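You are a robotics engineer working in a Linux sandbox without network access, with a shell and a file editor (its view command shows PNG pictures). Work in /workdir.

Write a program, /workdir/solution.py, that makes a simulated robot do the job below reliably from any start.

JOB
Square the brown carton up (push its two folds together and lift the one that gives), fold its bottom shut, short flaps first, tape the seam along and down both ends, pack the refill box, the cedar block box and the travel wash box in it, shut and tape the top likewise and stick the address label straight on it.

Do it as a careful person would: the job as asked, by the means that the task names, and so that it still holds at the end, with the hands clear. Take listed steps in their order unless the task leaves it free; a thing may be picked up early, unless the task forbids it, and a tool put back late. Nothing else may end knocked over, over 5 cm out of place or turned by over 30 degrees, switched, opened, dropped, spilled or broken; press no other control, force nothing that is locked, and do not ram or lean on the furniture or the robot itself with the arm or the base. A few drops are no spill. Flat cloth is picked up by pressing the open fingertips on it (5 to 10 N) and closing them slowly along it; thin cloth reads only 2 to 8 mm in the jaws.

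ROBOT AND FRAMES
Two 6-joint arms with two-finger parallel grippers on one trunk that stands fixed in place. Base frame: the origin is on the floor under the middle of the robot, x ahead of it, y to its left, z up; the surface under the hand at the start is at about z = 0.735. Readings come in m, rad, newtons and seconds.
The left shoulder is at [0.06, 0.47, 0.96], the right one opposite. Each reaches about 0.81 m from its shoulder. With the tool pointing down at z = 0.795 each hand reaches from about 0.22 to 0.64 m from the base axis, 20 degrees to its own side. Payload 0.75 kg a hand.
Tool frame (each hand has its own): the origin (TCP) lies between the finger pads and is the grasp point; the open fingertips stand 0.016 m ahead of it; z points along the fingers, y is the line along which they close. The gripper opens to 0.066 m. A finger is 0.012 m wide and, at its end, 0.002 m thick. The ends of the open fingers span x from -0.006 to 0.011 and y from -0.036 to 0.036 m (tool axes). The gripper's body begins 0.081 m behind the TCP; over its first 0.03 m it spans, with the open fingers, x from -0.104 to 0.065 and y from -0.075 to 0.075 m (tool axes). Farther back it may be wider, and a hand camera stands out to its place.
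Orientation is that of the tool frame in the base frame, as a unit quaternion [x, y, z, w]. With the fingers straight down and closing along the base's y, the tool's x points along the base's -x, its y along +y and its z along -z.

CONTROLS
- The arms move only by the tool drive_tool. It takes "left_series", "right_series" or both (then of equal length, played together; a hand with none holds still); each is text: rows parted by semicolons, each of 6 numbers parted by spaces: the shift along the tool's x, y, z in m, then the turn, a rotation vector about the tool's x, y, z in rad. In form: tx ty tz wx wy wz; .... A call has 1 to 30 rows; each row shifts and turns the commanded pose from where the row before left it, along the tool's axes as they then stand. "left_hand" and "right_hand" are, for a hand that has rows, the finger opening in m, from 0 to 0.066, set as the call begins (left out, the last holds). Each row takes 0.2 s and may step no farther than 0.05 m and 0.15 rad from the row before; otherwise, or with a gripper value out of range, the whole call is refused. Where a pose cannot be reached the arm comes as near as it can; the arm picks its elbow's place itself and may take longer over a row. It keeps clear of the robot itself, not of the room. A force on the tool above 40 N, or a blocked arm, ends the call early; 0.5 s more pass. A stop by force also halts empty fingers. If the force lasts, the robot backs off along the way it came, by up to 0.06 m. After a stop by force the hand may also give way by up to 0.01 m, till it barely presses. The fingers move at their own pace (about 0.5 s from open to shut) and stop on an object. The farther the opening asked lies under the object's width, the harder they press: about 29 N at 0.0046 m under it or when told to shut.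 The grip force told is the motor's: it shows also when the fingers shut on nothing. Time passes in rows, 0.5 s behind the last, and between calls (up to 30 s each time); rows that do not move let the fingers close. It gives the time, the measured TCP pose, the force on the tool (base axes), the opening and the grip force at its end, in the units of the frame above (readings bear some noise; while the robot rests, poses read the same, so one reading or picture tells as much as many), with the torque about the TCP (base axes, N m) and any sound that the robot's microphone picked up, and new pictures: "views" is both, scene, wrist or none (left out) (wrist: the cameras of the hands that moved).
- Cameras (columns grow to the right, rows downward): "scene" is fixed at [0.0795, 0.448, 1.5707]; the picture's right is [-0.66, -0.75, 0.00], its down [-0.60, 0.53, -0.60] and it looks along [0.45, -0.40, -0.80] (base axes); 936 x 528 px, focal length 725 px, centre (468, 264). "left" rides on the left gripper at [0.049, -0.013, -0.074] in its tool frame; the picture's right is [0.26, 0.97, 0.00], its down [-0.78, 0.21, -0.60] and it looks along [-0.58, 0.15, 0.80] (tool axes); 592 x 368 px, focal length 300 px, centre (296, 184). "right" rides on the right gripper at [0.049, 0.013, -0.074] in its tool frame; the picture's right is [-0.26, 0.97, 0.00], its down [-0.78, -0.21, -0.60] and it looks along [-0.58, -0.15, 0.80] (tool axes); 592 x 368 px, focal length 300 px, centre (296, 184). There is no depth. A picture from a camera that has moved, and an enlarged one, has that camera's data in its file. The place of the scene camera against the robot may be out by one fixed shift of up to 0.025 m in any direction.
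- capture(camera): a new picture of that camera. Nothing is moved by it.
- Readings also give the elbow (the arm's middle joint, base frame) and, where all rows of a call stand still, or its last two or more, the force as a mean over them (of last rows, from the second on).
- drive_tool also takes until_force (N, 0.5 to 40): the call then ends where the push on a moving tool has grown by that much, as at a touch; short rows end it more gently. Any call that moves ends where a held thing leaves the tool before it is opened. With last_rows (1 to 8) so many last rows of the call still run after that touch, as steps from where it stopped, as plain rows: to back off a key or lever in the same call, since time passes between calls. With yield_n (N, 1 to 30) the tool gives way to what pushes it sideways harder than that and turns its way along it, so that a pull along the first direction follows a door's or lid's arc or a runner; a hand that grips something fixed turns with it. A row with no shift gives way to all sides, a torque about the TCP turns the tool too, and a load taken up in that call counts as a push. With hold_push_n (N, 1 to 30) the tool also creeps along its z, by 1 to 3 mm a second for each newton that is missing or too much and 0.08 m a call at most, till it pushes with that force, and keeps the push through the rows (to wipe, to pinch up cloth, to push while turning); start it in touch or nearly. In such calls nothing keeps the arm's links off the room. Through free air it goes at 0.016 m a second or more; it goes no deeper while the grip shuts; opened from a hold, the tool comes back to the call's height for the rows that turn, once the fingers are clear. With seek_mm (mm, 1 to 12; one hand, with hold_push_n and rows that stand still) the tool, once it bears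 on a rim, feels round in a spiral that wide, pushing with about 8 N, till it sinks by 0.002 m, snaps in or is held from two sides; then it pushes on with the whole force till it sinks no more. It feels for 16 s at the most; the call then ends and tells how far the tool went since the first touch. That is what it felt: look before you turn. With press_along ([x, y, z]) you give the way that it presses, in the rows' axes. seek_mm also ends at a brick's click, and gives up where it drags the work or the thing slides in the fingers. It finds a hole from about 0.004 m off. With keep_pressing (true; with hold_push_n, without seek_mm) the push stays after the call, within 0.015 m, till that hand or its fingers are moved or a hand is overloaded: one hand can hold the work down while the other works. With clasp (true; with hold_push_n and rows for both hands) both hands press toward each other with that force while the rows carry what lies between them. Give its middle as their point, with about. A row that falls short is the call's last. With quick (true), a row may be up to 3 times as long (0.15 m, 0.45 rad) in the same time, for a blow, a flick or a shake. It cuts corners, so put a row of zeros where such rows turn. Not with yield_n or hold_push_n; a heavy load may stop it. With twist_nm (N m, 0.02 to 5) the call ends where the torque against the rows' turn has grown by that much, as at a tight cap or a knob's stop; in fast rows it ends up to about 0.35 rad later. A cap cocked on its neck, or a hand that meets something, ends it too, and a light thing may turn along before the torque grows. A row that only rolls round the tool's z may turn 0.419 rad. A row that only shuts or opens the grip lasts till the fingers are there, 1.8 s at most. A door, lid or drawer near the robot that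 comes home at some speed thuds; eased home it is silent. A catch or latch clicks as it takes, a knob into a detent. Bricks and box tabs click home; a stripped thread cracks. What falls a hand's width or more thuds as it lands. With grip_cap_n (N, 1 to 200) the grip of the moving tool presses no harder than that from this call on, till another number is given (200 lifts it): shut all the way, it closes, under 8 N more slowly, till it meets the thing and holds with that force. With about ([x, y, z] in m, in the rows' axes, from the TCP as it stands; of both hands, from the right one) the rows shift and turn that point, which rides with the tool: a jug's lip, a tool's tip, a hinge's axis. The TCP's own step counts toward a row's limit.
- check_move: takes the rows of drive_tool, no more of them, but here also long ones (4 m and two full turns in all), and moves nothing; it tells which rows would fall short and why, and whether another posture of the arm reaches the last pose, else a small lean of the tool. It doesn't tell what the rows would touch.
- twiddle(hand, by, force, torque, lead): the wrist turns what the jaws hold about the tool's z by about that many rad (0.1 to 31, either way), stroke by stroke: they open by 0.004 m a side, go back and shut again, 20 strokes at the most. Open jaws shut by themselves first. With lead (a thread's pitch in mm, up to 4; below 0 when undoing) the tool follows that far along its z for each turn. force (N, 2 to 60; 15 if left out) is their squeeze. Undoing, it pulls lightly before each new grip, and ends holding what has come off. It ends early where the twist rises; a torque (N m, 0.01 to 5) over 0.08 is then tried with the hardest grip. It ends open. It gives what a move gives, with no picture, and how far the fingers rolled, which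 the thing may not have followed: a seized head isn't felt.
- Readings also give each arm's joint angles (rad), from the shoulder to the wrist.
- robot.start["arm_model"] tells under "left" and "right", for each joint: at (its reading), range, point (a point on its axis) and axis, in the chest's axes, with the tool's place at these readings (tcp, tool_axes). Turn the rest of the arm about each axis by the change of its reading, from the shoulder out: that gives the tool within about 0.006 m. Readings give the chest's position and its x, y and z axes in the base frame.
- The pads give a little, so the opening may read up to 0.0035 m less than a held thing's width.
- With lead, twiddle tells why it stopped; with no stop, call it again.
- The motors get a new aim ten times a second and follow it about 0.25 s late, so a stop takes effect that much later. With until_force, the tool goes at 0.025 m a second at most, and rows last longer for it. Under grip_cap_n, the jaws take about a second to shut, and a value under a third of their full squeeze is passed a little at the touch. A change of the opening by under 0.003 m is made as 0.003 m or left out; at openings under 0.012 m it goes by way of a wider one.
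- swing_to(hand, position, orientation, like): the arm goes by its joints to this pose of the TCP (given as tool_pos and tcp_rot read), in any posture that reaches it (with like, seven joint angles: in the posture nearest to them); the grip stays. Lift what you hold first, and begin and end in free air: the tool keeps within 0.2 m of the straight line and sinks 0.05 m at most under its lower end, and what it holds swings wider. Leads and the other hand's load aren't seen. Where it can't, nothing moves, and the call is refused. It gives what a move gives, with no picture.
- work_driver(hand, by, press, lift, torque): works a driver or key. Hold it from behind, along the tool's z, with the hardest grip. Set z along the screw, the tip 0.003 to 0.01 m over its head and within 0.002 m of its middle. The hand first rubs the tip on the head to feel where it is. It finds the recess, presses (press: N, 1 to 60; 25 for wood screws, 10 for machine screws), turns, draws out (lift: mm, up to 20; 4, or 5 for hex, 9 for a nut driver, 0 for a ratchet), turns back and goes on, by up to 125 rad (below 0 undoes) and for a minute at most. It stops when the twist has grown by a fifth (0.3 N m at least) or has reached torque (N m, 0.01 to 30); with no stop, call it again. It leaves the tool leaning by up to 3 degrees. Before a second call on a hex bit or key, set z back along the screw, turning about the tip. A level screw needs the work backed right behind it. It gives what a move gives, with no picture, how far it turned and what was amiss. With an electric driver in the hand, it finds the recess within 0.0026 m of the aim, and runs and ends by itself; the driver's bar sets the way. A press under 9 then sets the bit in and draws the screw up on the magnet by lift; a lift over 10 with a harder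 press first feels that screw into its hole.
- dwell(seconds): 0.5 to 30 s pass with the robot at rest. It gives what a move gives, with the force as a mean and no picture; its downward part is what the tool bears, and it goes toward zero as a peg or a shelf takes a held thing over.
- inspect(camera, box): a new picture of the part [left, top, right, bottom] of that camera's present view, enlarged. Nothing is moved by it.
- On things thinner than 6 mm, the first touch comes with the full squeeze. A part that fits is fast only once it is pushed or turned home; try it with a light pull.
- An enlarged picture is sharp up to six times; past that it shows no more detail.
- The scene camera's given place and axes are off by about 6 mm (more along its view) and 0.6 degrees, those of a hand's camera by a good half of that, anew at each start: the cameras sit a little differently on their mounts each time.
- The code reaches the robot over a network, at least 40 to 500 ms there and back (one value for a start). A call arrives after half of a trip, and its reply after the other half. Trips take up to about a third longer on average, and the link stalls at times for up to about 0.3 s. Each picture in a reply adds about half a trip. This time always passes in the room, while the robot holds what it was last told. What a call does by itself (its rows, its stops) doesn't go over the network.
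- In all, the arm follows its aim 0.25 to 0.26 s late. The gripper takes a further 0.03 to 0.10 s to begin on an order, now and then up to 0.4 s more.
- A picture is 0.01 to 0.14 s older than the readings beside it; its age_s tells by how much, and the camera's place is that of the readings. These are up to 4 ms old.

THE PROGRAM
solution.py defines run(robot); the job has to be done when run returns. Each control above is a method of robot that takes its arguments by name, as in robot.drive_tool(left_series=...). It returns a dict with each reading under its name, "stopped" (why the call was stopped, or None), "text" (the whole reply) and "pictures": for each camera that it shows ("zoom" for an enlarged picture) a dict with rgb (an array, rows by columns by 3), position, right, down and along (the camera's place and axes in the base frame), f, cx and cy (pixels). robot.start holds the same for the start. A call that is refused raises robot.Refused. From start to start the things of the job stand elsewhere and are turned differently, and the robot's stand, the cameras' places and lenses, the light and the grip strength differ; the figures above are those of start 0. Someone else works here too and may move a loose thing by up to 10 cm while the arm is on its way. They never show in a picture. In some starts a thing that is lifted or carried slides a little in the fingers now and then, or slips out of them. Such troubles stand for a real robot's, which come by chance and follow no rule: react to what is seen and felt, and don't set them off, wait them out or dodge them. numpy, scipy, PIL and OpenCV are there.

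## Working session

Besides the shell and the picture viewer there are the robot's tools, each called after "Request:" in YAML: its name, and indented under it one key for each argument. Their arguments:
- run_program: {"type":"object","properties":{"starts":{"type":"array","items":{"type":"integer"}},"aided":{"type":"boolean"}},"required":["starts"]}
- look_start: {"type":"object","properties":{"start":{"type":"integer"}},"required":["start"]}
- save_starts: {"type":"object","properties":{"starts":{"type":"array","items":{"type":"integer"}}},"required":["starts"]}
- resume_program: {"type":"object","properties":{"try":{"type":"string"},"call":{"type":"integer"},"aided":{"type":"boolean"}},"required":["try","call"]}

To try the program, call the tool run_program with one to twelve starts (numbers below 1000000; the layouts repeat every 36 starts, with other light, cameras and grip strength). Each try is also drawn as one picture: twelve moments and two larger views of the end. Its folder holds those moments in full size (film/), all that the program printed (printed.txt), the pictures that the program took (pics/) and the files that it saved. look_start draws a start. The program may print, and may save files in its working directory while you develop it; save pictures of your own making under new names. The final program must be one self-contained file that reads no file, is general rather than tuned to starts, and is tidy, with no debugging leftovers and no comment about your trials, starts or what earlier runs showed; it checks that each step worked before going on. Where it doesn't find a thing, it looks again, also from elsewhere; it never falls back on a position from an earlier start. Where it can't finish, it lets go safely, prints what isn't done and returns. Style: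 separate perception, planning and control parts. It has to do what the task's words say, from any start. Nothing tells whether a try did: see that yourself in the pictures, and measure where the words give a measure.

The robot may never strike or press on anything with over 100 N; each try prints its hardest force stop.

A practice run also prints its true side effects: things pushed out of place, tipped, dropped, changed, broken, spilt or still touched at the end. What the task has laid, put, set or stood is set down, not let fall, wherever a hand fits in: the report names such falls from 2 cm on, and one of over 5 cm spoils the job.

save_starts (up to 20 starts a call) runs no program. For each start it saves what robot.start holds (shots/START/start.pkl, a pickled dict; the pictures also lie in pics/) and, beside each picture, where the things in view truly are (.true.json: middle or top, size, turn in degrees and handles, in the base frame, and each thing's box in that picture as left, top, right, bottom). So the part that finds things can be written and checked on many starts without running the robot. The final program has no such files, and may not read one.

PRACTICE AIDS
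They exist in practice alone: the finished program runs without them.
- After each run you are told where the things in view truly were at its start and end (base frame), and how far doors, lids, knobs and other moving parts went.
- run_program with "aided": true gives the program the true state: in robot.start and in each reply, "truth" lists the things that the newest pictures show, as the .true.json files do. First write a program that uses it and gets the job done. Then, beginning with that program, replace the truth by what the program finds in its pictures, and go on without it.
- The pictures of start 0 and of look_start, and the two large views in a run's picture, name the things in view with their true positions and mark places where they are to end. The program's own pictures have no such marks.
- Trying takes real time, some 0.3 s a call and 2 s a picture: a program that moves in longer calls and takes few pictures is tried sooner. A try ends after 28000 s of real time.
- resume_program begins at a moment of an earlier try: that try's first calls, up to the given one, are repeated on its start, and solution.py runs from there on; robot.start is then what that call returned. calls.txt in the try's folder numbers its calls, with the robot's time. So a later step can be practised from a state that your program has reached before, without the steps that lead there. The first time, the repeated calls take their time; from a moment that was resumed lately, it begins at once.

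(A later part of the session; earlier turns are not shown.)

Request:
run_program:
  starts: [613,615,618,620,623,626,629,632,635,638,641,646]

```text
start 613: the program ran to its end; ended at 1390 s after 910 calls; force stops 0; side effects: none; picture: runs/124_start613/film.png
truly, at the start (base frame, m): brown carton middle [0.415, 0.113, 0.737], turned -59.0 degrees; refill box middle [0.333, 0.327, 0.755], turned 2.0 degrees; brown carton inside top [0.363, 0.083, 0.813], turned -59.0 degrees; cedar block box middle [0.446, 0.408, 0.75], turned 69.0 degrees; travel wash box middle [0.589, 0.246, 0.752], turned -179.0 degrees; address label middle [0.614, -0.291, 0.81], turned -104.0 degrees; brown carton back bottom flap middle [0.402, -0.069, 0.746], turned to 0.0 degrees (shut 90.0, open 0.0); brown carton front bottom flap middle [0.325, 0.06, 0.737], turned to 0.0 degrees (shut 90.0, open 0.0); brown carton left bottom flap middle [0.311, 0.092, 0.743], turned to 0.0 degrees (shut 90.0, open 0.0); brown carton back wall middle [0.491, -0.016, 0.746], turned to 178.0 degrees (shut 90.0, open 0.0); brown carton left wall middle [0.397, 0.143, 0.743], turned to 2.0 degrees (shut 90.0, open 0.0); brown carton left top flap middle [0.483, 0.194, 0.743], turned to 0.0 degrees (shut 90.0, open 0.0); brown carton back top flap middle [0.58, 0.037, 0.746], turned to 0.0 degrees (shut 90.0, open 0.0); brown carton front top flap middle [0.504, 0.166, 0.737], turned to 0.0 degrees (shut 90.0, open 0.0); red tape gun middle [0.429, -0.348, 0.764], turned -72.0 degrees
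truly, at the end (base frame, m): brown carton middle [0.309, -0.069, 0.802], turned 146.0 degrees; address label middle [0.335, -0.029, 0.87], turned 55.0 degrees; red tape gun middle [0.428, -0.358, 0.764], turned -72.0 degrees
truly, parts that move: brown carton back bottom flap turns from 90 (shut) to 0 (open) degrees: 0 at the start, -8.8 to 90.4 on the way, 90 at the end; brown carton front bottom flap turns from 90 (shut) to 0 (open) degrees: 0 at the start, -4 to 90.4 on the way, 90 at the end; brown carton left bottom flap turns from 90 (shut) to 0 (open) degrees: 0 at the start, 0 to 157.9 on the way, 89.7 at the end; brown carton back wall turns from 90 (shut) to 0 (open) degrees: 178 at the start, 45 to 178 on the way, 92.6 at the end; brown carton left wall turns from 90 (shut) to 0 (open) degrees: 2 at the start, 2 to 135 on the way, 87.4 at the end; brown carton left top flap turns from 90 (shut) to 0 (open) degrees: 0 at the start, 0 to 156.5 on the way, 90.5 at the end; brown carton back top flap turns from 90 (shut) to 0 (open) degrees: 0 at the start, -1.8 to 90.3 on the way, 90.3 at the end; brown carton front top flap turns from 90 (shut) to 0 (open) degrees: 0 at the start, -5.6 to 90.3 on the way, 90.3 at the end
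Setback: the refill box slipped out of the hand.
The carton is packed, taped and labelled.

start 615: the program ran to its end; ended at 1282 s after 839 calls; force stops 0; side effects: none; picture: runs/124_start615/film.png
truly, at the start (base frame, m): brown carton middle [0.467, -0.033, 0.737], turned -88.0 degrees; refill box middle [0.303, 0.239, 0.755], turned 87.0 degrees; brown carton inside top [0.407, -0.036, 0.813], turned -88.0 degrees; cedar block box middle [0.45, 0.149, 0.75], turned -60.0 degrees; travel wash box middle [0.451, 0.296, 0.752], turned 74.0 degrees; address label middle [0.556, -0.399, 0.81], turned -96.0 degrees; brown carton back bottom flap middle [0.369, -0.187, 0.746], turned to 0.0 degrees (shut 90.0, open 0.0); brown carton back wall middle [0.473, -0.183, 0.746], turned to 178.0 degrees (shut 90.0, open 0.0); brown carton front bottom flap middle [0.363, -0.037, 0.737], turned to 0.0 degrees (shut 90.0, open 0.0); brown carton left bottom flap middle [0.366, -0.002, 0.743], turned to 0.0 degrees (shut 90.0, open 0.0); brown carton back top flap middle [0.576, -0.179, 0.746], turned to 0.0 degrees (shut 90.0, open 0.0); brown carton left wall middle [0.466, 0.002, 0.743], turned to 2.0 degrees (shut 90.0, open 0.0); brown carton front top flap middle [0.571, -0.029, 0.737], turned to 0.0 degrees (shut 90.0, open 0.0); brown carton left top flap middle [0.565, 0.006, 0.743], turned to 0.0 degrees (shut 90.0, open 0.0); red tape gun middle [0.386, -0.456, 0.764], turned -72.0 degrees; label feeder middle [0.581, -0.402, 0.772], turned -96.0 degrees
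truly, at the end (base frame, m): brown carton middle [0.314, -0.068, 0.802], turned 148.0 degrees; address label middle [0.338, -0.028, 0.87], turned 58.0 degrees; red tape gun middle [0.385, -0.456, 0.764], turned -72.0 degrees
truly, parts that move: brown carton back bottom flap turns from 90 (shut) to 0 (open) degrees: 0 at the start, -9.9 to 90.4 on the way, 90 at the end; brown carton back wall turns from 90 (shut) to 0 (open) degrees: 178 at the start, 45 to 178 on the way, 92.4 at the end; brown carton front bottom flap turns from 90 (shut) to 0 (open) degrees: 0 at the start, -2.5 to 90.4 on the way, 90 at the end; brown carton left bottom flap turns from 90 (shut) to 0 (open) degrees: 0 at the start, 0 to 158.3 on the way, 89.7 at the end; brown carton back top flap turns from 90 (shut) to 0 (open) degrees: 0 at the start, -1.6 to 90.3 on the way, 90 at the end; brown carton left wall turns from 90 (shut) to 0 (open) degrees: 2 at the start, 2 to 135 on the way, 87.6 at the end; brown carton front top flap turns from 90 (shut) to 0 (open) degrees: 0 at the start, -6.5 to 90.4 on the way, 90.3 at the end; brown carton left top flap turns from 90 (shut) to 0 (open) degrees: 0 at the start, 0 to 154.2 on the way, 90 at the end
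The carton is packed, taped and labelled.

start 618: the program ran to its end; ended at 1256 s after 751 calls; force stops 0; side effects: none; picture: runs/124_start618/film.png
truly, at the start (base frame, m): refill box middle [0.293, 0.401, 0.755], turned -87.0 degrees; brown carton inside top [0.295, 0.123, 0.813], turned -103.0 degrees; cedar block box middle [0.543, 0.263, 0.75], turned 95.0 degrees; travel wash box middle [0.43, 0.377, 0.752], turned 159.0 degrees; address label middle [0.509, -0.293, 0.81], turned -91.0 degrees; brown carton back wall middle [0.319, -0.036, 0.746], turned to 178.0 degrees (shut 90.0, open 0.0); brown carton back bottom flap middle [0.218, -0.013, 0.746], turned to 0.0 degrees (shut 90.0, open 0.0); brown carton back top flap middle [0.42, -0.06, 0.746], turned to 0.0 degrees (shut 90.0, open 0.0); brown carton front bottom flap middle [0.252, 0.133, 0.737], turned to 0.0 degrees (shut 90.0, open 0.0); brown carton left wall middle [0.362, 0.144, 0.743], turned to 2.0 degrees (shut 90.0, open 0.0); brown carton left bottom flap middle [0.264, 0.167, 0.743], turned to 0.0 degrees (shut 90.0, open 0.0); brown carton front top flap middle [0.455, 0.086, 0.737], turned to 0.0 degrees (shut 90.0, open 0.0); brown carton left top flap middle [0.459, 0.121, 0.743], turned to 0.0 degrees (shut 90.0, open 0.0)
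truly, at the end (base frame, m): brown carton middle [0.307, -0.066, 0.802], turned 143.0 degrees; address label middle [0.337, -0.027, 0.87], turned 52.0 degrees; red tape gun middle [0.336, -0.401, 0.764], turned -88.0 degrees; lip balm middle [0.405, 0.87, 0.766], turned -90.0 degrees
truly, parts that move: brown carton back wall turns from 90 (shut) to 0 (open) degrees: 178 at the start, 45 to 178 on the way, 92.6 at the end; brown carton back bottom flap turns from 90 (shut) to 0 (open) degrees: 0 at the start, -10.1 to 90.4 on the way, 90 at the end; brown carton back top flap turns from 90 (shut) to 0 (open) degrees: 0 at the start, -0.8 to 90.2 on the way, 90.1 at the end; brown carton front bottom flap turns from 90 (shut) to 0 (open) degrees: 0 at the start, -2.7 to 90.5 on the way, 90 at the end; brown carton left wall turns from 90 (shut) to 0 (open) degrees: 2 at the start, 2 to 135 on the way, 87.4 at the end; brown carton left bottom flap turns from 90 (shut) to 0 (open) degrees: 0 at the start, 0 to 160.6 on the way, 89.7 at the end; brown carton front top flap turns from 90 (shut) to 0 (open) degrees: 0 at the start, -6.4 to 90.4 on the way, 90.3 at the end; brown carton left top flap turns from 90 (shut) to 0 (open) degrees: 0 at the start, 0 to 155.6 on the way, 91.1 at the end
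The carton is packed, taped and labelled.

start 620: the program ran to its end; ended at 1318 s after 806 calls; force stops 0; side effects: none; picture: runs/124_start620/film.png
truly, at the start (base frame, m): brown carton middle [0.342, 0.102, 0.737], turned -100.0 degrees; refill box middle [0.396, 0.3, 0.755], turned -101.0 degrees; brown carton inside top [0.284, 0.112, 0.813], turned -100.0 degrees; cedar block box middle [0.498, 0.458, 0.75], turned 78.0 degrees; travel wash box middle [0.59, 0.258, 0.752], turned 100.0 degrees; address label middle [0.608, -0.273, 0.81], turned -63.0 degrees; brown carton back wall middle [0.318, -0.046, 0.746], turned to 178.0 degrees (shut 90.0, open 0.0); brown carton back bottom flap middle [0.215, -0.029, 0.746], turned to 0.0 degrees (shut 90.0, open 0.0); brown carton back top flap middle [0.42, -0.063, 0.746], turned to 0.0 degrees (shut 90.0, open 0.0); brown carton front bottom flap middle [0.24, 0.119, 0.737], turned to 0.0 degrees (shut 90.0, open 0.0); brown carton left wall middle [0.348, 0.137, 0.743], turned to 2.0 degrees (shut 90.0, open 0.0); brown carton left bottom flap middle [0.25, 0.153, 0.743], turned to 0.0 degrees (shut 90.0, open 0.0); brown carton front top flap middle [0.445, 0.085, 0.737], turned to 0.0 degrees (shut 90.0, open 0.0); brown carton left top flap middle [0.447, 0.12, 0.743], turned to 0.0 degrees (shut 90.0, open 0.0); red tape gun middle [0.34, -0.354, 0.764], turned -72.0 degrees
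truly, at the end (base frame, m): brown carton middle [0.316, -0.067, 0.802], turned 148.0 degrees; address label middle [0.339, -0.03, 0.87], turned 57.0 degrees; red tape gun middle [0.338, -0.362, 0.764], turned -72.0 degrees
truly, parts that move: brown carton back wall turns from 90 (shut) to 0 (open) degrees: 178 at the start, 45 to 178 on the way, 92.6 at the end; brown carton back bottom flap turns from 90 (shut) to 0 (open) degrees: 0 at the start, -8.3 to 90.4 on the way, 90 at the end; brown carton back top flap turns from 90 (shut) to 0 (open) degrees: 0 at the start, -0.5 to 90.4 on the way, 90.3 at the end; brown carton front bottom flap turns from 90 (shut) to 0 (open) degrees: 0 at the start, -4.7 to 90.4 on the way, 90 at the end; brown carton left wall turns from 90 (shut) to 0 (open) degrees: 2 at the start, 2 to 135 on the way, 87.4 at the end; brown carton left bottom flap turns from 90 (shut) to 0 (open) degrees: 0 at the start, 0 to 162.8 on the way, 89.7 at the end; brown carton front top flap turns from 90 (shut) to 0 (open) degrees: 0 at the start, -6 to 90.3 on the way, 90.3 at the end; brown carton left top flap turns from 90 (shut) to 0 (open) degrees: 0 at the start, 0 to 159.2 on the way, 91 at the end
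The carton is packed, taped and labelled.

start 623: the program ran to its end; ended at 1400 s after 884 calls; force stops 0; side effects: none; picture: runs/124_start623/film.png
truly, at the start (base frame, m): refill box middle [0.388, 0.4, 0.755], turned 19.0 degrees; brown carton inside top [0.313, 0.077, 0.813], turned -70.0 degrees; cedar block box middle [0.406, 0.317, 0.75], turned 179.0 degrees; travel wash box middle [0.511, 0.4, 0.752], turned 124.0 degrees; address label middle [0.616, -0.342, 0.81], turned -60.0 degrees; brown carton front bottom flap middle [0.271, 0.062, 0.737], turned to 0.0 degrees (shut 90.0, open 0.0); brown carton back bottom flap middle [0.323, -0.079, 0.746], turned to 0.0 degrees (shut 90.0, open 0.0); brown carton left bottom flap middle [0.262, 0.096, 0.743], turned to 0.0 degrees (shut 90.0, open 0.0); brown carton back wall middle [0.421, -0.043, 0.746], turned to 178.0 degrees (shut 90.0, open 0.0); brown carton left wall middle [0.356, 0.131, 0.743], turned to 2.0 degrees (shut 90.0, open 0.0); brown carton front top flap middle [0.466, 0.134, 0.737], turned to 0.0 degrees (shut 90.0, open 0.0); brown carton left top flap middle [0.45, 0.166, 0.743], turned to 0.0 degrees (shut 90.0, open 0.0); brown carton back top flap middle [0.518, -0.006, 0.746], turned to 0.0 degrees (shut 90.0, open 0.0)
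truly, at the end (base frame, m): brown carton middle [0.308, -0.058, 0.802], turned 148.0 degrees; address label middle [0.333, -0.02, 0.87], turned 58.0 degrees; red tape gun middle [0.419, -0.41, 0.764], turned -75.0 degrees
truly, parts that move: brown carton front bottom flap turns from 90 (shut) to 0 (open) degrees: 0 at the start, -4.2 to 90.5 on the way, 90 at the end; brown carton back bottom flap turns from 90 (shut) to 0 (open) degrees: 0 at the start, -9.5 to 90.4 on the way, 90 at the end; brown carton left bottom flap turns from 90 (shut) to 0 (open) degrees: 0 at the start, 0 to 158.5 on the way, 89.7 at the end; brown carton back wall turns from 90 (shut) to 0 (open) degrees: 178 at the start, 45 to 178 on the way, 92.6 at the end; brown carton left wall turns from 90 (shut) to 0 (open) degrees: 2 at the start, 2 to 135 on the way, 87.4 at the end; brown carton front top flap turns from 90 (shut) to 0 (open) degrees: 0 at the start, -4.1 to 90.4 on the way, 90.3 at the end; brown carton left top flap turns from 90 (shut) to 0 (open) degrees: 0 at the start, 0 to 157.7 on the way, 91.5 at the end; brown carton back top flap turns from 90 (shut) to 0 (open) degrees: 0 at the start, -1.5 to 90.4 on the way, 90.3 at the end
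Setback: the cedar block box slipped out of the hand.
The carton is packed, taped and labelled.

start 626: the program ran to its end; ended at 1270 s after 823 calls; force stops 0; side effects: none; picture: runs/124_start626/film.png
truly, at the start (base frame, m): brown carton middle [0.469, 0.076, 0.737], turned -105.0 degrees; refill box middle [0.678, 0.352, 0.755], turned -62.0 degrees; brown carton inside top [0.412, 0.092, 0.813], turned -105.0 degrees; cedar block box middle [0.338, 0.386, 0.75], turned 121.0 degrees; travel wash box middle [0.447, 0.276, 0.752], turned -38.0 degrees; address label middle [0.697, -0.269, 0.81], turned -88.0 degrees; brown carton back bottom flap middle [0.33, -0.041, 0.746], turned to 0.0 degrees (shut 90.0, open 0.0); brown carton right bottom flap middle [0.324, -0.076, 0.739], turned to -0.0 degrees (shut 90.0, open 0.0); brown carton back wall middle [0.43, -0.069, 0.746], turned to 178.0 degrees (shut 90.0, open 0.0); brown carton right wall middle [0.421, -0.103, 0.739], turned to 2.0 degrees (shut 90.0, open 0.0); brown carton front bottom flap middle [0.369, 0.103, 0.737], turned to 0.0 degrees (shut 90.0, open 0.0); brown carton left bottom flap middle [0.382, 0.136, 0.743], turned to 0.0 degrees (shut 90.0, open 0.0); brown carton back top flap middle [0.53, -0.096, 0.746], turned to 0.0 degrees (shut 90.0, open 0.0); brown carton right top flap middle [0.517, -0.129, 0.739], turned to -0.0 degrees (shut 90.0, open 0.0); brown carton left wall middle [0.478, 0.11, 0.743], turned to 2.0 degrees (shut 90.0, open 0.0); brown carton front top flap middle [0.569, 0.049, 0.737], turned to 0.0 degrees (shut 90.0, open 0.0)
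truly, at the end (base frame, m): brown carton middle [0.315, -0.069, 0.802], turned 148.0 degrees; address label middle [0.338, -0.03, 0.87], turned 58.0 degrees
truly, parts that move: brown carton back bottom flap turns from 90 (shut) to 0 (open) degrees: 0 at the start, -9.6 to 90.4 on the way, 90 at the end; brown carton right bottom flap turns from 90 (shut) to 0 (open) degrees: -0 at the start, -0 to 159.9 on the way, 89.7 at the end; brown carton back wall turns from 90 (shut) to 0 (open) degrees: 178 at the start, 45 to 178 on the way, 92.6 at the end; brown carton right wall turns from 90 (shut) to 0 (open) degrees: 2 at the start, 2 to 135 on the way, 87.4 at the end; brown carton front bottom flap turns from 90 (shut) to 0 (open) degrees: 0 at the start, -4.2 to 90.4 on the way, 90 at the end; brown carton left bottom flap turns from 90 (shut) to 0 (open) degrees: 0 at the start, 0 to 158.5 on the way, 89.7 at the end; brown carton back top flap turns from 90 (shut) to 0 (open) degrees: 0 at the start, -1.4 to 90.4 on the way, 90.3 at the end; brown carton right top flap turns from 90 (shut) to 0 (open) degrees: -0 at the start, -0 to 156.5 on the way, 90.5 at the end
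The carton is packed, taped and labelled.

start 629: the program ran to its end; ended at 1218 s after 829 calls; force stops 0; side effects: none; picture: runs/124_start629/film.png
truly, at the start (base frame, m): brown carton middle [0.305, 0.053, 0.737], turned -84.0 degrees; refill box middle [0.435, 0.263, 0.755], turned 22.0 degrees; brown carton inside top [0.245, 0.047, 0.813], turned -84.0 degrees; cedar block box middle [0.303, 0.307, 0.75], turned 74.0 degrees; travel wash box middle [0.52, 0.119, 0.752], turned 171.0 degrees; address label middle [0.605, -0.309, 0.81], turned -102.0 degrees; brown carton back wall middle [0.32, -0.096, 0.746], turned to 178.0 degrees (shut 90.0, open 0.0); brown carton back bottom flap middle [0.217, -0.107, 0.746], turned to 0.0 degrees (shut 90.0, open 0.0); brown carton left wall middle [0.301, 0.088, 0.743], turned to 2.0 degrees (shut 90.0, open 0.0); brown carton front bottom flap middle [0.201, 0.042, 0.737], turned to 0.0 degrees (shut 90.0, open 0.0); brown carton back top flap middle [0.423, -0.085, 0.746], turned to 0.0 degrees (shut 90.0, open 0.0); brown carton left bottom flap middle [0.202, 0.078, 0.743], turned to 0.0 degrees (shut 90.0, open 0.0); brown carton front top flap middle [0.408, 0.064, 0.737], turned to 0.0 degrees (shut 90.0, open 0.0); brown carton left top flap middle [0.4, 0.098, 0.743], turned to 0.0 degrees (shut 90.0, open 0.0)
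truly, at the end (base frame, m): brown carton middle [0.317, -0.069, 0.802], turned 148.0 degrees; address label middle [0.34, -0.033, 0.87], turned 58.0 degrees; red tape gun middle [0.372, -0.38, 0.764], turned -65.0 degrees
truly, parts that move: brown carton back wall turns from 90 (shut) to 0 (open) degrees: 178 at the start, 45 to 178 on the way, 92.2 at the end; brown carton back bottom flap turns from 90 (shut) to 0 (open) degrees: 0 at the start, -8.7 to 90.4 on the way, 90 at the end; brown carton left wall turns from 90 (shut) to 0 (open) degrees: 2 at the start, 2 to 135 on the way, 87.8 at the end; brown carton front bottom flap turns from 90 (shut) to 0 (open) degrees: 0 at the start, -4 to 90.4 on the way, 90 at the end; brown carton back top flap turns from 90 (shut) to 0 (open) degrees: 0 at the start, -1.1 to 90.3 on the way, 90.1 at the end; brown carton left bottom flap turns from 90 (shut) to 0 (open) degrees: 0 at the start, 0 to 156.3 on the way, 89.7 at the end; brown carton front top flap turns from 90 (shut) to 0 (open) degrees: 0 at the start, -5.8 to 90.3 on the way, 90.3 at the end; brown carton left top flap turns from 90 (shut) to 0 (open) degrees: 0 at the start, 0 to 159.1 on the way, 90 at the end
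The carton is packed, taped and labelled.

start 632: the program ran to its end; ended at 1182 s after 753 calls; force stops 0; side effects: none; picture: runs/124_start632/film.png
truly, at the start (base frame, m): brown carton middle [0.385, 0.12, 0.737], turned -90.0 degrees; refill box middle [0.324, 0.378, 0.755], turned 137.0 degrees; brown carton inside top [0.325, 0.12, 0.813], turned -90.0 degrees; cedar block box middle [0.607, 0.178, 0.75], turned -20.0 degrees; travel wash box middle [0.539, 0.283, 0.752], turned -118.0 degrees; address label middle [0.515, -0.275, 0.81], turned -90.0 degrees; brown carton back bottom flap middle [0.281, -0.03, 0.746], turned to 0.0 degrees (shut 90.0, open 0.0); brown carton back wall middle [0.385, -0.03, 0.746], turned to 178.0 degrees (shut 90.0, open 0.0); brown carton front bottom flap middle [0.281, 0.12, 0.737], turned to 0.0 degrees (shut 90.0, open 0.0); brown carton left bottom flap middle [0.285, 0.155, 0.743], turned to 0.0 degrees (shut 90.0, open 0.0); brown carton left wall middle [0.385, 0.155, 0.743], turned to 2.0 degrees (shut 90.0, open 0.0); brown carton back top flap middle [0.489, -0.03, 0.746], turned to 0.0 degrees (shut 90.0, open 0.0); brown carton left top flap middle [0.485, 0.155, 0.743], turned to 0.0 degrees (shut 90.0, open 0.0); brown carton front top flap middle [0.489, 0.12, 0.737], turned to 0.0 degrees (shut 90.0, open 0.0); red tape gun middle [0.333, -0.316, 0.764], turned -70.0 degrees; label feeder middle [0.541, -0.275, 0.772], turned -90.0 degrees
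truly, at the end (base frame, m): brown carton middle [0.307, -0.075, 0.802], turned 146.0 degrees; address label middle [0.334, -0.037, 0.87], turned 54.0 degrees; red tape gun middle [0.331, -0.32, 0.764], turned -70.0 degrees
truly, parts that move: brown carton back bottom flap turns from 90 (shut) to 0 (open) degrees: 0 at the start, -9.4 to 90.4 on the way, 90 at the end; brown carton back wall turns from 90 (shut) to 0 (open) degrees: 178 at the start, 45 to 178 on the way, 92.6 at the end; brown carton front bottom flap turns from 90 (shut) to 0 (open) degrees: 0 at the start, -3.8 to 90.4 on the way, 90 at the end; brown carton left bottom flap turns from 90 (shut) to 0 (open) degrees: 0 at the start, 0 to 159.5 on the way, 89.7 at the end; brown carton left wall turns from 90 (shut) to 0 (open) degrees: 2 at the start, 2 to 135 on the way, 87.4 at the end; brown carton back top flap turns from 90 (shut) to 0 (open) degrees: 0 at the start, -0.3 to 90.3 on the way, 90.3 at the end; brown carton left top flap turns from 90 (shut) to 0 (open) degrees: 0 at the start, 0 to 157.5 on the way, 90.3 at the end; brown carton front top flap turns from 90 (shut) to 0 (open) degrees: 0 at the start, -7.1 to 90.3 on the way, 90.3 at the end
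The carton is packed, taped and labelled.

start 635: the program ran to its end; ended at 1450 s after 905 calls; force stops 0; side effects: none; picture: runs/124_start635/film.png
truly, at the start (base frame, m): brown carton middle [0.435, 0.02, 0.737], turned -90.0 degrees; refill box middle [0.337, 0.324, 0.755], turned 57.0 degrees; brown carton inside top [0.375, 0.02, 0.813], turned -90.0 degrees; cedar block box middle [0.55, 0.269, 0.75], turned 53.0 degrees; travel wash box middle [0.629, 0.13, 0.752], turned 5.0 degrees; address label middle [0.565, -0.375, 0.81], turned -90.0 degrees; brown carton left bottom flap middle [0.335, 0.055, 0.743], turned to 0.0 degrees (shut 90.0, open 0.0); brown carton left wall middle [0.435, 0.055, 0.743], turned to 2.0 degrees (shut 90.0, open 0.0); brown carton back bottom flap middle [0.331, -0.13, 0.746], turned to 0.0 degrees (shut 90.0, open 0.0); brown carton right bottom flap middle [0.335, -0.165, 0.739], turned to -0.0 degrees (shut 90.0, open 0.0); brown carton back wall middle [0.435, -0.13, 0.746], turned to 178.0 degrees (shut 90.0, open 0.0); brown carton front bottom flap middle [0.331, 0.02, 0.737], turned to 0.0 degrees (shut 90.0, open 0.0); brown carton right wall middle [0.435, -0.165, 0.739], turned to 2.0 degrees (shut 90.0, open 0.0); brown carton left top flap middle [0.535, 0.055, 0.743], turned to 0.0 degrees (shut 90.0, open 0.0); brown carton front top flap middle [0.539, 0.02, 0.737], turned to 0.0 degrees (shut 90.0, open 0.0); brown carton back top flap middle [0.539, -0.13, 0.746], turned to 0.0 degrees (shut 90.0, open 0.0)
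truly, at the end (base frame, m): brown carton middle [0.323, -0.073, 0.802], turned 146.0 degrees; address label middle [0.347, -0.034, 0.87], turned 55.0 degrees; red tape gun middle [0.383, -0.419, 0.764], turned -70.0 degrees
truly, parts that move: brown carton left bottom flap turns from 90 (shut) to 0 (open) degrees: 0 at the start, 0 to 158.5 on the way, 89.7 at the end; brown carton left wall turns from 90 (shut) to 0 (open) degrees: 2 at the start, 2 to 135 on the way, 87.4 at the end; brown carton back bottom flap turns from 90 (shut) to 0 (open) degrees: 0 at the start, -8.5 to 90.4 on the way, 90 at the end; brown carton right bottom flap turns from 90 (shut) to 0 (open) degrees: -0 at the start, -0 to 161.2 on the way, 89.7 at the end; brown carton back wall turns from 90 (shut) to 0 (open) degrees: 178 at the start, 45 to 178 on the way, 92.6 at the end; brown carton front bottom flap turns from 90 (shut) to 0 (open) degrees: 0 at the start, -3.3 to 90.4 on the way, 90 at the end; brown carton right wall turns from 90 (shut) to 0 (open) degrees: 2 at the start, 2 to 135 on the way, 87.4 at the end; brown carton left top flap turns from 90 (shut) to 0 (open) degrees: 0 at the start, 0 to 155.8 on the way, 90.1 at the end
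The carton is packed, taped and labelled.

start 638: the program ran to its end; ended at 1454 s after 842 calls; force stops 0; side effects: none; picture: runs/124_start638/film.png
truly, at the start (base frame, m): brown carton middle [0.435, 0.12, 0.737], turned -90.0 degrees; refill box middle [0.344, 0.383, 0.755], turned -164.0 degrees; cedar block box middle [0.652, 0.31, 0.75], turned 152.0 degrees; travel wash box middle [0.649, 0.154, 0.752], turned -96.0 degrees; address label middle [0.565, -0.275, 0.81], turned -90.0 degrees; brown carton back bottom flap middle [0.331, -0.03, 0.746], turned to 0.0 degrees (shut 90.0, open 0.0); brown carton left bottom flap middle [0.335, 0.155, 0.743], turned to 0.0 degrees (shut 90.0, open 0.0); brown carton left wall middle [0.435, 0.155, 0.743], turned to 2.0 degrees (shut 90.0, open 0.0); brown carton back wall middle [0.435, -0.03, 0.746], turned to 178.0 degrees (shut 90.0, open 0.0); brown carton front bottom flap middle [0.331, 0.12, 0.737], turned to 0.0 degrees (shut 90.0, open 0.0); brown carton left top flap middle [0.535, 0.155, 0.743], turned to 0.0 degrees (shut 90.0, open 0.0); brown carton front top flap middle [0.539, 0.12, 0.737], turned to 0.0 degrees (shut 90.0, open 0.0); brown carton back top flap middle [0.539, -0.03, 0.746], turned to 0.0 degrees (shut 90.0, open 0.0); red tape gun middle [0.383, -0.315, 0.764], turned -70.0 degrees
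truly, at the end (base frame, m): brown carton middle [0.312, -0.07, 0.802], turned 147.0 degrees; address label middle [0.337, -0.032, 0.87], turned 56.0 degrees; red tape gun middle [0.38, -0.319, 0.764], turned -70.0 degrees
truly, parts that move: brown carton back bottom flap turns from 90 (shut) to 0 (open) degrees: 0 at the start, -9 to 90.4 on the way, 90 at the end; brown carton left bottom flap turns from 90 (shut) to 0 (open) degrees: 0 at the start, 0 to 158.4 on the way, 89.7 at the end; brown carton left wall turns from 90 (shut) to 0 (open) degrees: 2 at the start, 2 to 135 on the way, 87.4 at the end; brown carton back wall turns from 90 (shut) to 0 (open) degrees: 178 at the start, 45 to 178 on the way, 92.6 at the end; brown carton front bottom flap turns from 90 (shut) to 0 (open) degrees: 0 at the start, -3.5 to 90.5 on the way, 90 at the end; brown carton left top flap turns from 90 (shut) to 0 (open) degrees: 0 at the start, 0 to 158 on the way, 92.8 at the end; brown carton front top flap turns from 90 (shut) to 0 (open) degrees: 0 at the start, -6.6 to 90.4 on the way, 90.3 at the end; brown carton back top flap turns from 90 (shut) to 0 (open) degrees: 0 at the start, -1.7 to 90.4 on the way, 90.3 at the end
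The carton is packed, taped and labelled.

start 641: the program ran to its end; ended at 1201 s after 809 calls; force stops 0; side effects: none; picture: runs/124_start641/film.png
truly, at the start (base frame, m): brown carton middle [0.496, 0.019, 0.737], turned -112.0 degrees; refill box middle [0.421, 0.364, 0.755], turned -174.0 degrees; brown carton inside top [0.441, 0.041, 0.813], turned -112.0 degrees; cedar block box middle [0.361, 0.221, 0.75], turned 99.0 degrees; travel wash box middle [0.596, 0.287, 0.752], turned 93.0 degrees; address label middle [0.572, -0.32, 0.81], turned -93.0 degrees; brown carton back bottom flap middle [0.344, -0.082, 0.746], turned to 0.0 degrees (shut 90.0, open 0.0); brown carton front bottom flap middle [0.399, 0.057, 0.737], turned to 0.0 degrees (shut 90.0, open 0.0); brown carton back wall middle [0.44, -0.12, 0.746], turned to 178.0 degrees (shut 90.0, open 0.0); brown carton left bottom flap middle [0.416, 0.089, 0.743], turned to 0.0 degrees (shut 90.0, open 0.0); brown carton left wall middle [0.509, 0.051, 0.743], turned to 2.0 degrees (shut 90.0, open 0.0); brown carton back top flap middle [0.537, -0.159, 0.746], turned to 0.0 degrees (shut 90.0, open 0.0); brown carton front top flap middle [0.592, -0.02, 0.737], turned to 0.0 degrees (shut 90.0, open 0.0); brown carton left top flap middle [0.602, 0.014, 0.743], turned to 0.0 degrees (shut 90.0, open 0.0)
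truly, at the end (base frame, m): brown carton middle [0.312, -0.061, 0.802], turned 148.0 degrees; address label middle [0.337, -0.02, 0.87], turned 58.0 degrees; red tape gun middle [0.373, -0.426, 0.764], turned -70.0 degrees
truly, parts that move: brown carton back bottom flap turns from 90 (shut) to 0 (open) degrees: 0 at the start, -10 to 90.4 on the way, 90 at the end; brown carton front bottom flap turns from 90 (shut) to 0 (open) degrees: 0 at the start, -2.9 to 90.4 on the way, 90 at the end; brown carton back wall turns from 90 (shut) to 0 (open) degrees: 178 at the start, 45 to 178 on the way, 92.6 at the end; brown carton left bottom flap turns from 90 (shut) to 0 (open) degrees: 0 at the start, 0 to 159.8 on the way, 89.7 at the end; brown carton left wall turns from 90 (shut) to 0 (open) degrees: 2 at the start, 2 to 135 on the way, 87.4 at the end; brown carton back top flap turns from 90 (shut) to 0 (open) degrees: 0 at the start, -1.8 to 90.4 on the way, 90.3 at the end; brown carton front top flap turns from 90 (shut) to 0 (open) degrees: 0 at the start, -4.8 to 90.4 on the way, 90.3 at the end; brown carton left top flap turns from 90 (shut) to 0 (open) degrees: 0 at the start, 0 to 159.5 on the way, 92.2 at the end
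The carton is packed, taped and labelled.

start 646: the program ran to its end; ended at 1435 s after 846 calls; force stops 0; side effects: none; picture: runs/124_start646/film.png
truly, at the start (base frame, m): brown carton middle [0.435, 0.07, 0.737], turned -90.0 degrees; refill box middle [0.346, 0.349, 0.755], turned -59.0 degrees; brown carton inside top [0.375, 0.07, 0.813], turned -90.0 degrees; cedar block box middle [0.476, 0.377, 0.75], turned 119.0 degrees; travel wash box middle [0.627, 0.299, 0.752], turned 154.0 degrees; address label middle [0.565, -0.325, 0.81], turned -90.0 degrees; brown carton back bottom flap middle [0.331, -0.08, 0.746], turned to 0.0 degrees (shut 90.0, open 0.0); brown carton left wall middle [0.435, 0.105, 0.743], turned to 2.0 degrees (shut 90.0, open 0.0); brown carton left bottom flap middle [0.335, 0.105, 0.743], turned to 0.0 degrees (shut 90.0, open 0.0); brown carton left top flap middle [0.535, 0.105, 0.743], turned to 0.0 degrees (shut 90.0, open 0.0); brown carton front bottom flap middle [0.331, 0.07, 0.737], turned to 0.0 degrees (shut 90.0, open 0.0); brown carton back wall middle [0.435, -0.08, 0.746], turned to 178.0 degrees (shut 90.0, open 0.0); brown carton front top flap middle [0.539, 0.07, 0.737], turned to 0.0 degrees (shut 90.0, open 0.0); brown carton back top flap middle [0.539, -0.08, 0.746], turned to 0.0 degrees (shut 90.0, open 0.0)
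truly, at the end (base frame, m): brown carton middle [0.317, -0.07, 0.802], turned 150.0 degrees; address label middle [0.336, -0.029, 0.87], turned 59.0 degrees; red tape gun middle [0.381, -0.365, 0.764], turned -70.0 degrees
truly, parts that move: brown carton back bottom flap turns from 90 (shut) to 0 (open) degrees: 0 at the start, -9.9 to 90.4 on the way, 90 at the end; brown carton left wall turns from 90 (shut) to 0 (open) degrees: 2 at the start, 2 to 135 on the way, 87.6 at the end; brown carton left bottom flap turns from 90 (shut) to 0 (open) degrees: 0 at the start, 0 to 160.4 on the way, 89.7 at the end; brown carton left top flap turns from 90 (shut) to 0 (open) degrees: 0 at the start, 0 to 158.4 on the way, 92.5 at the end; brown carton front bottom flap turns from 90 (shut) to 0 (open) degrees: 0 at the start, -3.2 to 90.4 on the way, 90 at the end; brown carton back wall turns from 90 (shut) to 0 (open) degrees: 178 at the start, 45 to 178 on the way, 92.4 at the end; brown carton front top flap turns from 90 (shut) to 0 (open) degrees: 0 at the start, -0.6 to 90.4 on the way, 90.4 at the end; brown carton back top flap turns from 90 (shut) to 0 (open) degrees: 0 at the start, -2.1 to 90.4 on the way, 90.3 at the end
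Setback: the refill box slipped out of the hand.
The carton is packed, taped and labelled.
```

```bash
cd /workdir; cat tmp/ends.py; echo ------; cat tmp/seams.py; echo -----; cat tmp/inside.py; python3 tmp/ends.py 124 && cp tmp/s1.png tmp/v_ends.png
```

```text
import sys,glob,os,re
sys.path.insert(0,'/workdir/tmp'); from sheet import sheet
runs=sorted(glob.glob(f'/workdir/runs/{sys.argv[1]}_start*'))
num=lambda f:int(os.path.basename(f).split('_')[0])
fs=[sorted(glob.glob(r+'/pics/*_left.png'),key=num)[-1] for r in runs]
sheet(fs,'/workdir/tmp/s1.png',3,500,[r.split('start')[-1] for r in runs])
------
import sys,glob,os,re,json,numpy as np
from PIL import Image,ImageDraw
runs=sorted(glob.glob(f'/workdir/runs/{sys.argv[1]}_start*'))
num=lambda f:int(os.path.basename(f).split('_')[0])
al=np.array([np.cos(np.radians(-34)),np.sin(np.radians(-34)),0]); ac=np.array([-al[1],al[0],0])
rows=[]
for r in runs:
    hits=[]
    for f in sorted(glob.glob(r+'/pics/*_left.json')+glob.glob(r+'/pics/*_right.json'),key=num):
        j=json.load(open(f)); j=j.get('camera',j) if isinstance(j.get('camera'),dict) else j
        end=1 if 'right' in f else -1
        p=np.array(j['position'])
        for st,c in (('B',np.array([.345,-.035,.935])),('T',np.array([.355,0,.87]))):
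            m=c+end*0.065*al-np.array([0,0,.02]); s=p-m; d=np.linalg.norm(s); want=(end*al+np.array([0,0,1]))/2**.5
            if s@want/d>0.955 and 0.2<d<0.36 and -np.array(j['along'])@s/d>0.85: hits.append((num(f),end,st,s@want/d,f[:-4]+'png',m,j))
    pairs=[(a,b) for a in hits for b in hits if a[1]==1 and b[1]==-1 and a[2]==b[2] and 0<b[0]-a[0]<14]
    if not pairs: print(r,'none'); continue
    last=max(num(f) for f in glob.glob(r+'/pics/*.png'))
    groups={}
    for a,b in pairs: groups.setdefault((a[0],b[0]),[]).append((a,b))
    keys=sorted(groups); print(r[-3:],last,keys)
    top=keys[-1]; gaps=[k2[0]-k1[0] for k1,k2 in zip(keys,keys[1:])]; bot=keys[int(np.argmax(gaps))] if gaps else top
    row=[]
    for k,st in ((bot,'B'),(top,'T')):
        g=next((g for g in groups[k] if g[0][2]==st),groups[k][0])
        for h in g:
            j=h[6]; v=h[5]-np.array(j['position']); z=v@j['along']; u=j['cx']+j['f']*(v@j['right'])/z; w=j['cy']+j['f']*(v@j['down'])/z
            im=Image.open(h[4]).convert('RGB').crop((int(u-125),int(w-115),int(u+125),int(w+135))).resize((200,200),Image.LANCZOS)
            ImageDraw.Draw(im).text((3,3),f'{r[-3:]} {st} {h[0]}',fill=(255,255,0)); row.append(im)
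    rows.append(row)
S=Image.new('RGB',(1600,200*((len(rows)+1)//2)))
for i,row in enumerate(rows):
    for k,im in enumerate(row): S.paste(im,((i%2)*800+k*200,(i//2)*200))
S.save('/workdir/tmp/s1.png')
-----
import sys,glob,os,re,json,numpy as np
from PIL import Image,ImageDraw
runs=sorted(glob.glob(f'/workdir/runs/{sys.argv[1]}_start*'))
num=lambda f:int(os.path.basename(f).split('_')[0])
ims=[]
for r in runs:
    hits=[]
    for f in sorted(glob.glob(r+'/pics/*_left.json'),key=num):
        j=json.load(open(f)); j=j.get('camera',j) if isinstance(j.get('camera'),dict) else j
        m=np.array([.355,0,.80]); s=np.array(j['position'])-m; d=np.linalg.norm(s)
        if s[2]/d<0.93 or not 0.22<d<0.42: continue
        v=-s; z=v@j['along']; u=j['cx']+j['f']*(v@j['right'])/z; w=j['cy']+j['f']*(v@j['down'])/z
        im=Image.open(f[:-4]+'png').convert('RGB'); a=np.array(im.crop((int(u-70),int(w-70),int(u+70),int(w+70)))).astype(float)+8
        R,G,B=a[...,0],a[...,1],a[...,2]
        c=[((G>1.15*R)&(G>1.1*B)).sum(),((B>1.2*R)&(B>1.05*G)).sum(),((R>1.75*G)&(abs(G-B)<0.25*G)).sum()]
        hits.append((min(c)>25,min(c),num(f),im.crop((int(u-130),int(w-130),int(u+130),int(w+130)))))
    h=max(hits,key=lambda h:h[:2]); ImageDraw.Draw(h[3]).text((3,3),f'{r[-3:]} {h[2]}',fill=(255,255,0)); ims.append(h[3])
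S=Image.new('RGB',(260*6,260*((len(ims)+5)//6)))
for i,im in enumerate(ims): S.paste(im,((i%6)*260,(i//6)*260))
S.save('/workdir/tmp/s1.png')
```

View /workdir/tmp/v_ends.png

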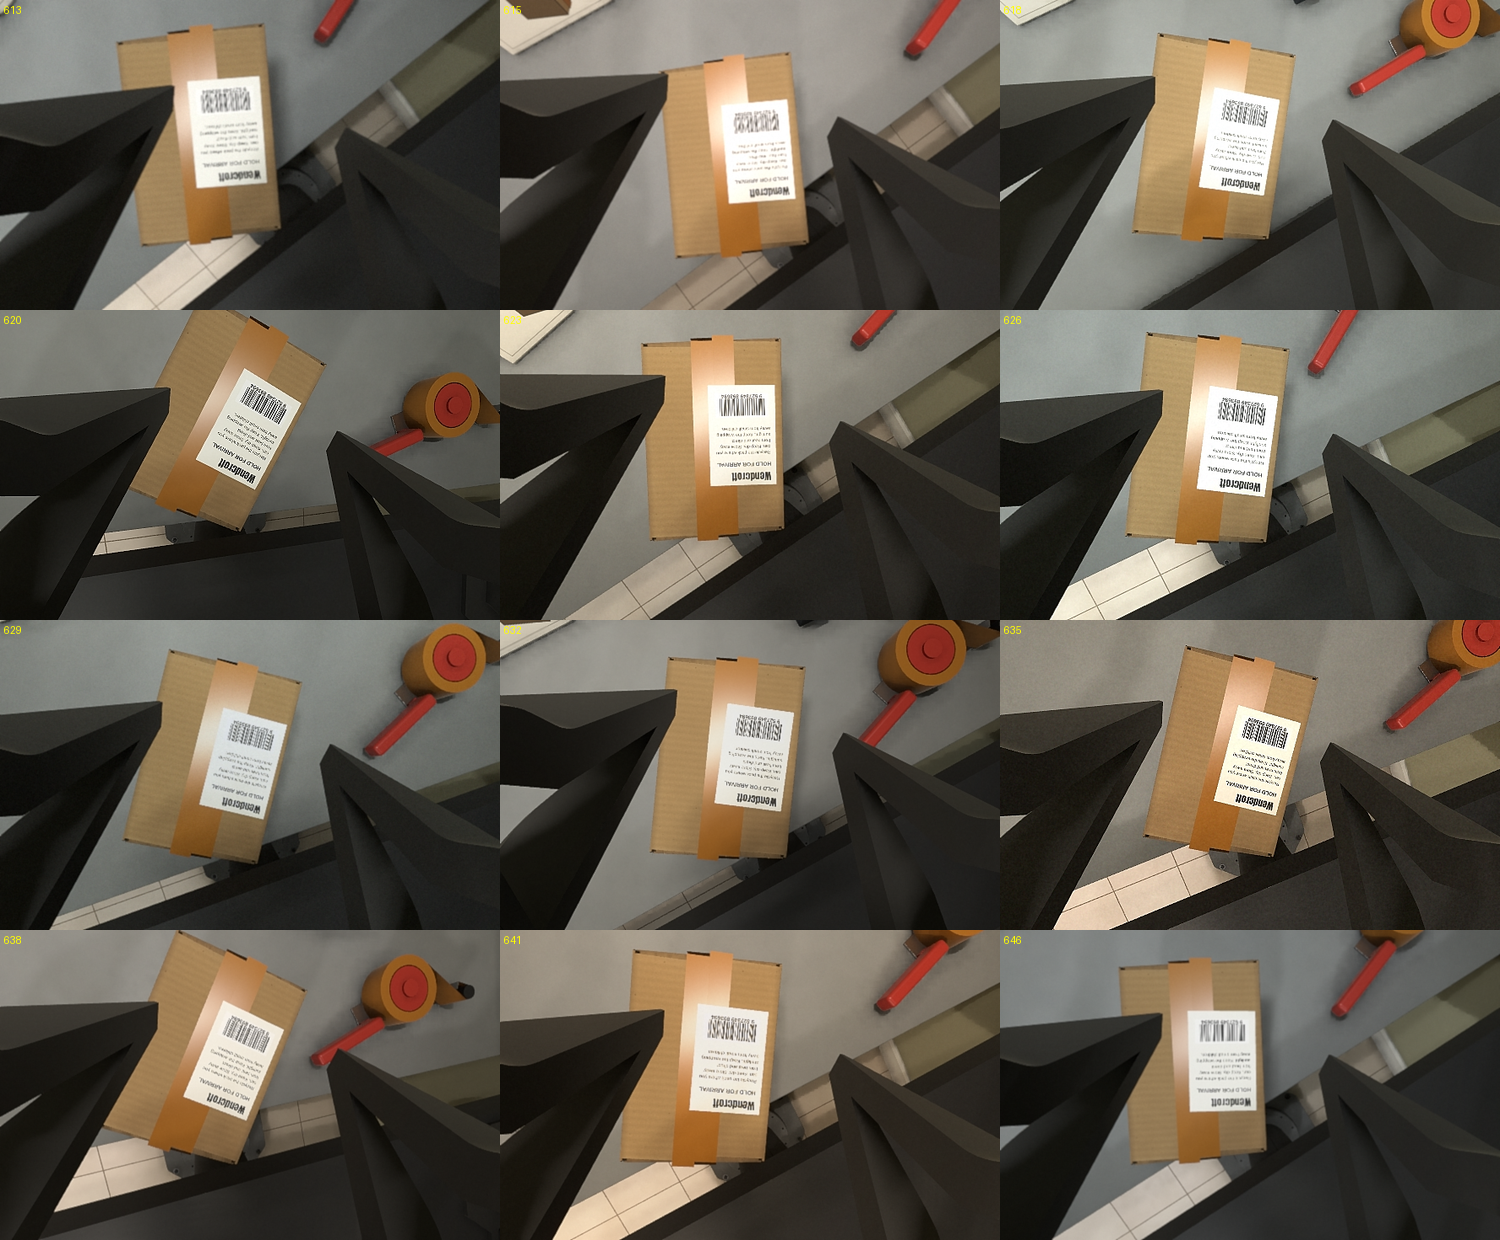

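```bash
cd /workdir && python3 tmp/seams.py 124 && cp tmp/s1.png tmp/v_seams.png && python3 tmp/inside.py 124 && cp tmp/s1.png tmp/v_inside.png
```

```text
613 970 [(471, 479), (905, 912)]
615 897 [(429, 436), (836, 843)]
618 809 [(396, 404), (755, 763)]
620 866 [(393, 401), (807, 814)]
623 944 [(400, 407), (874, 881)]
626 880 [(435, 443), (822, 830)]
629 886 [(409, 417), (829, 836)]
632 808 [(355, 362), (737, 744)]
635 965 [(386, 393), (401, 408), (401, 411), (527, 535), (892, 900), (907, 915)]
638 902 [(457, 464), (841, 848)]
641 866 [(411, 419), (807, 814)]
646 905 [(356, 364), (847, 855)]
```

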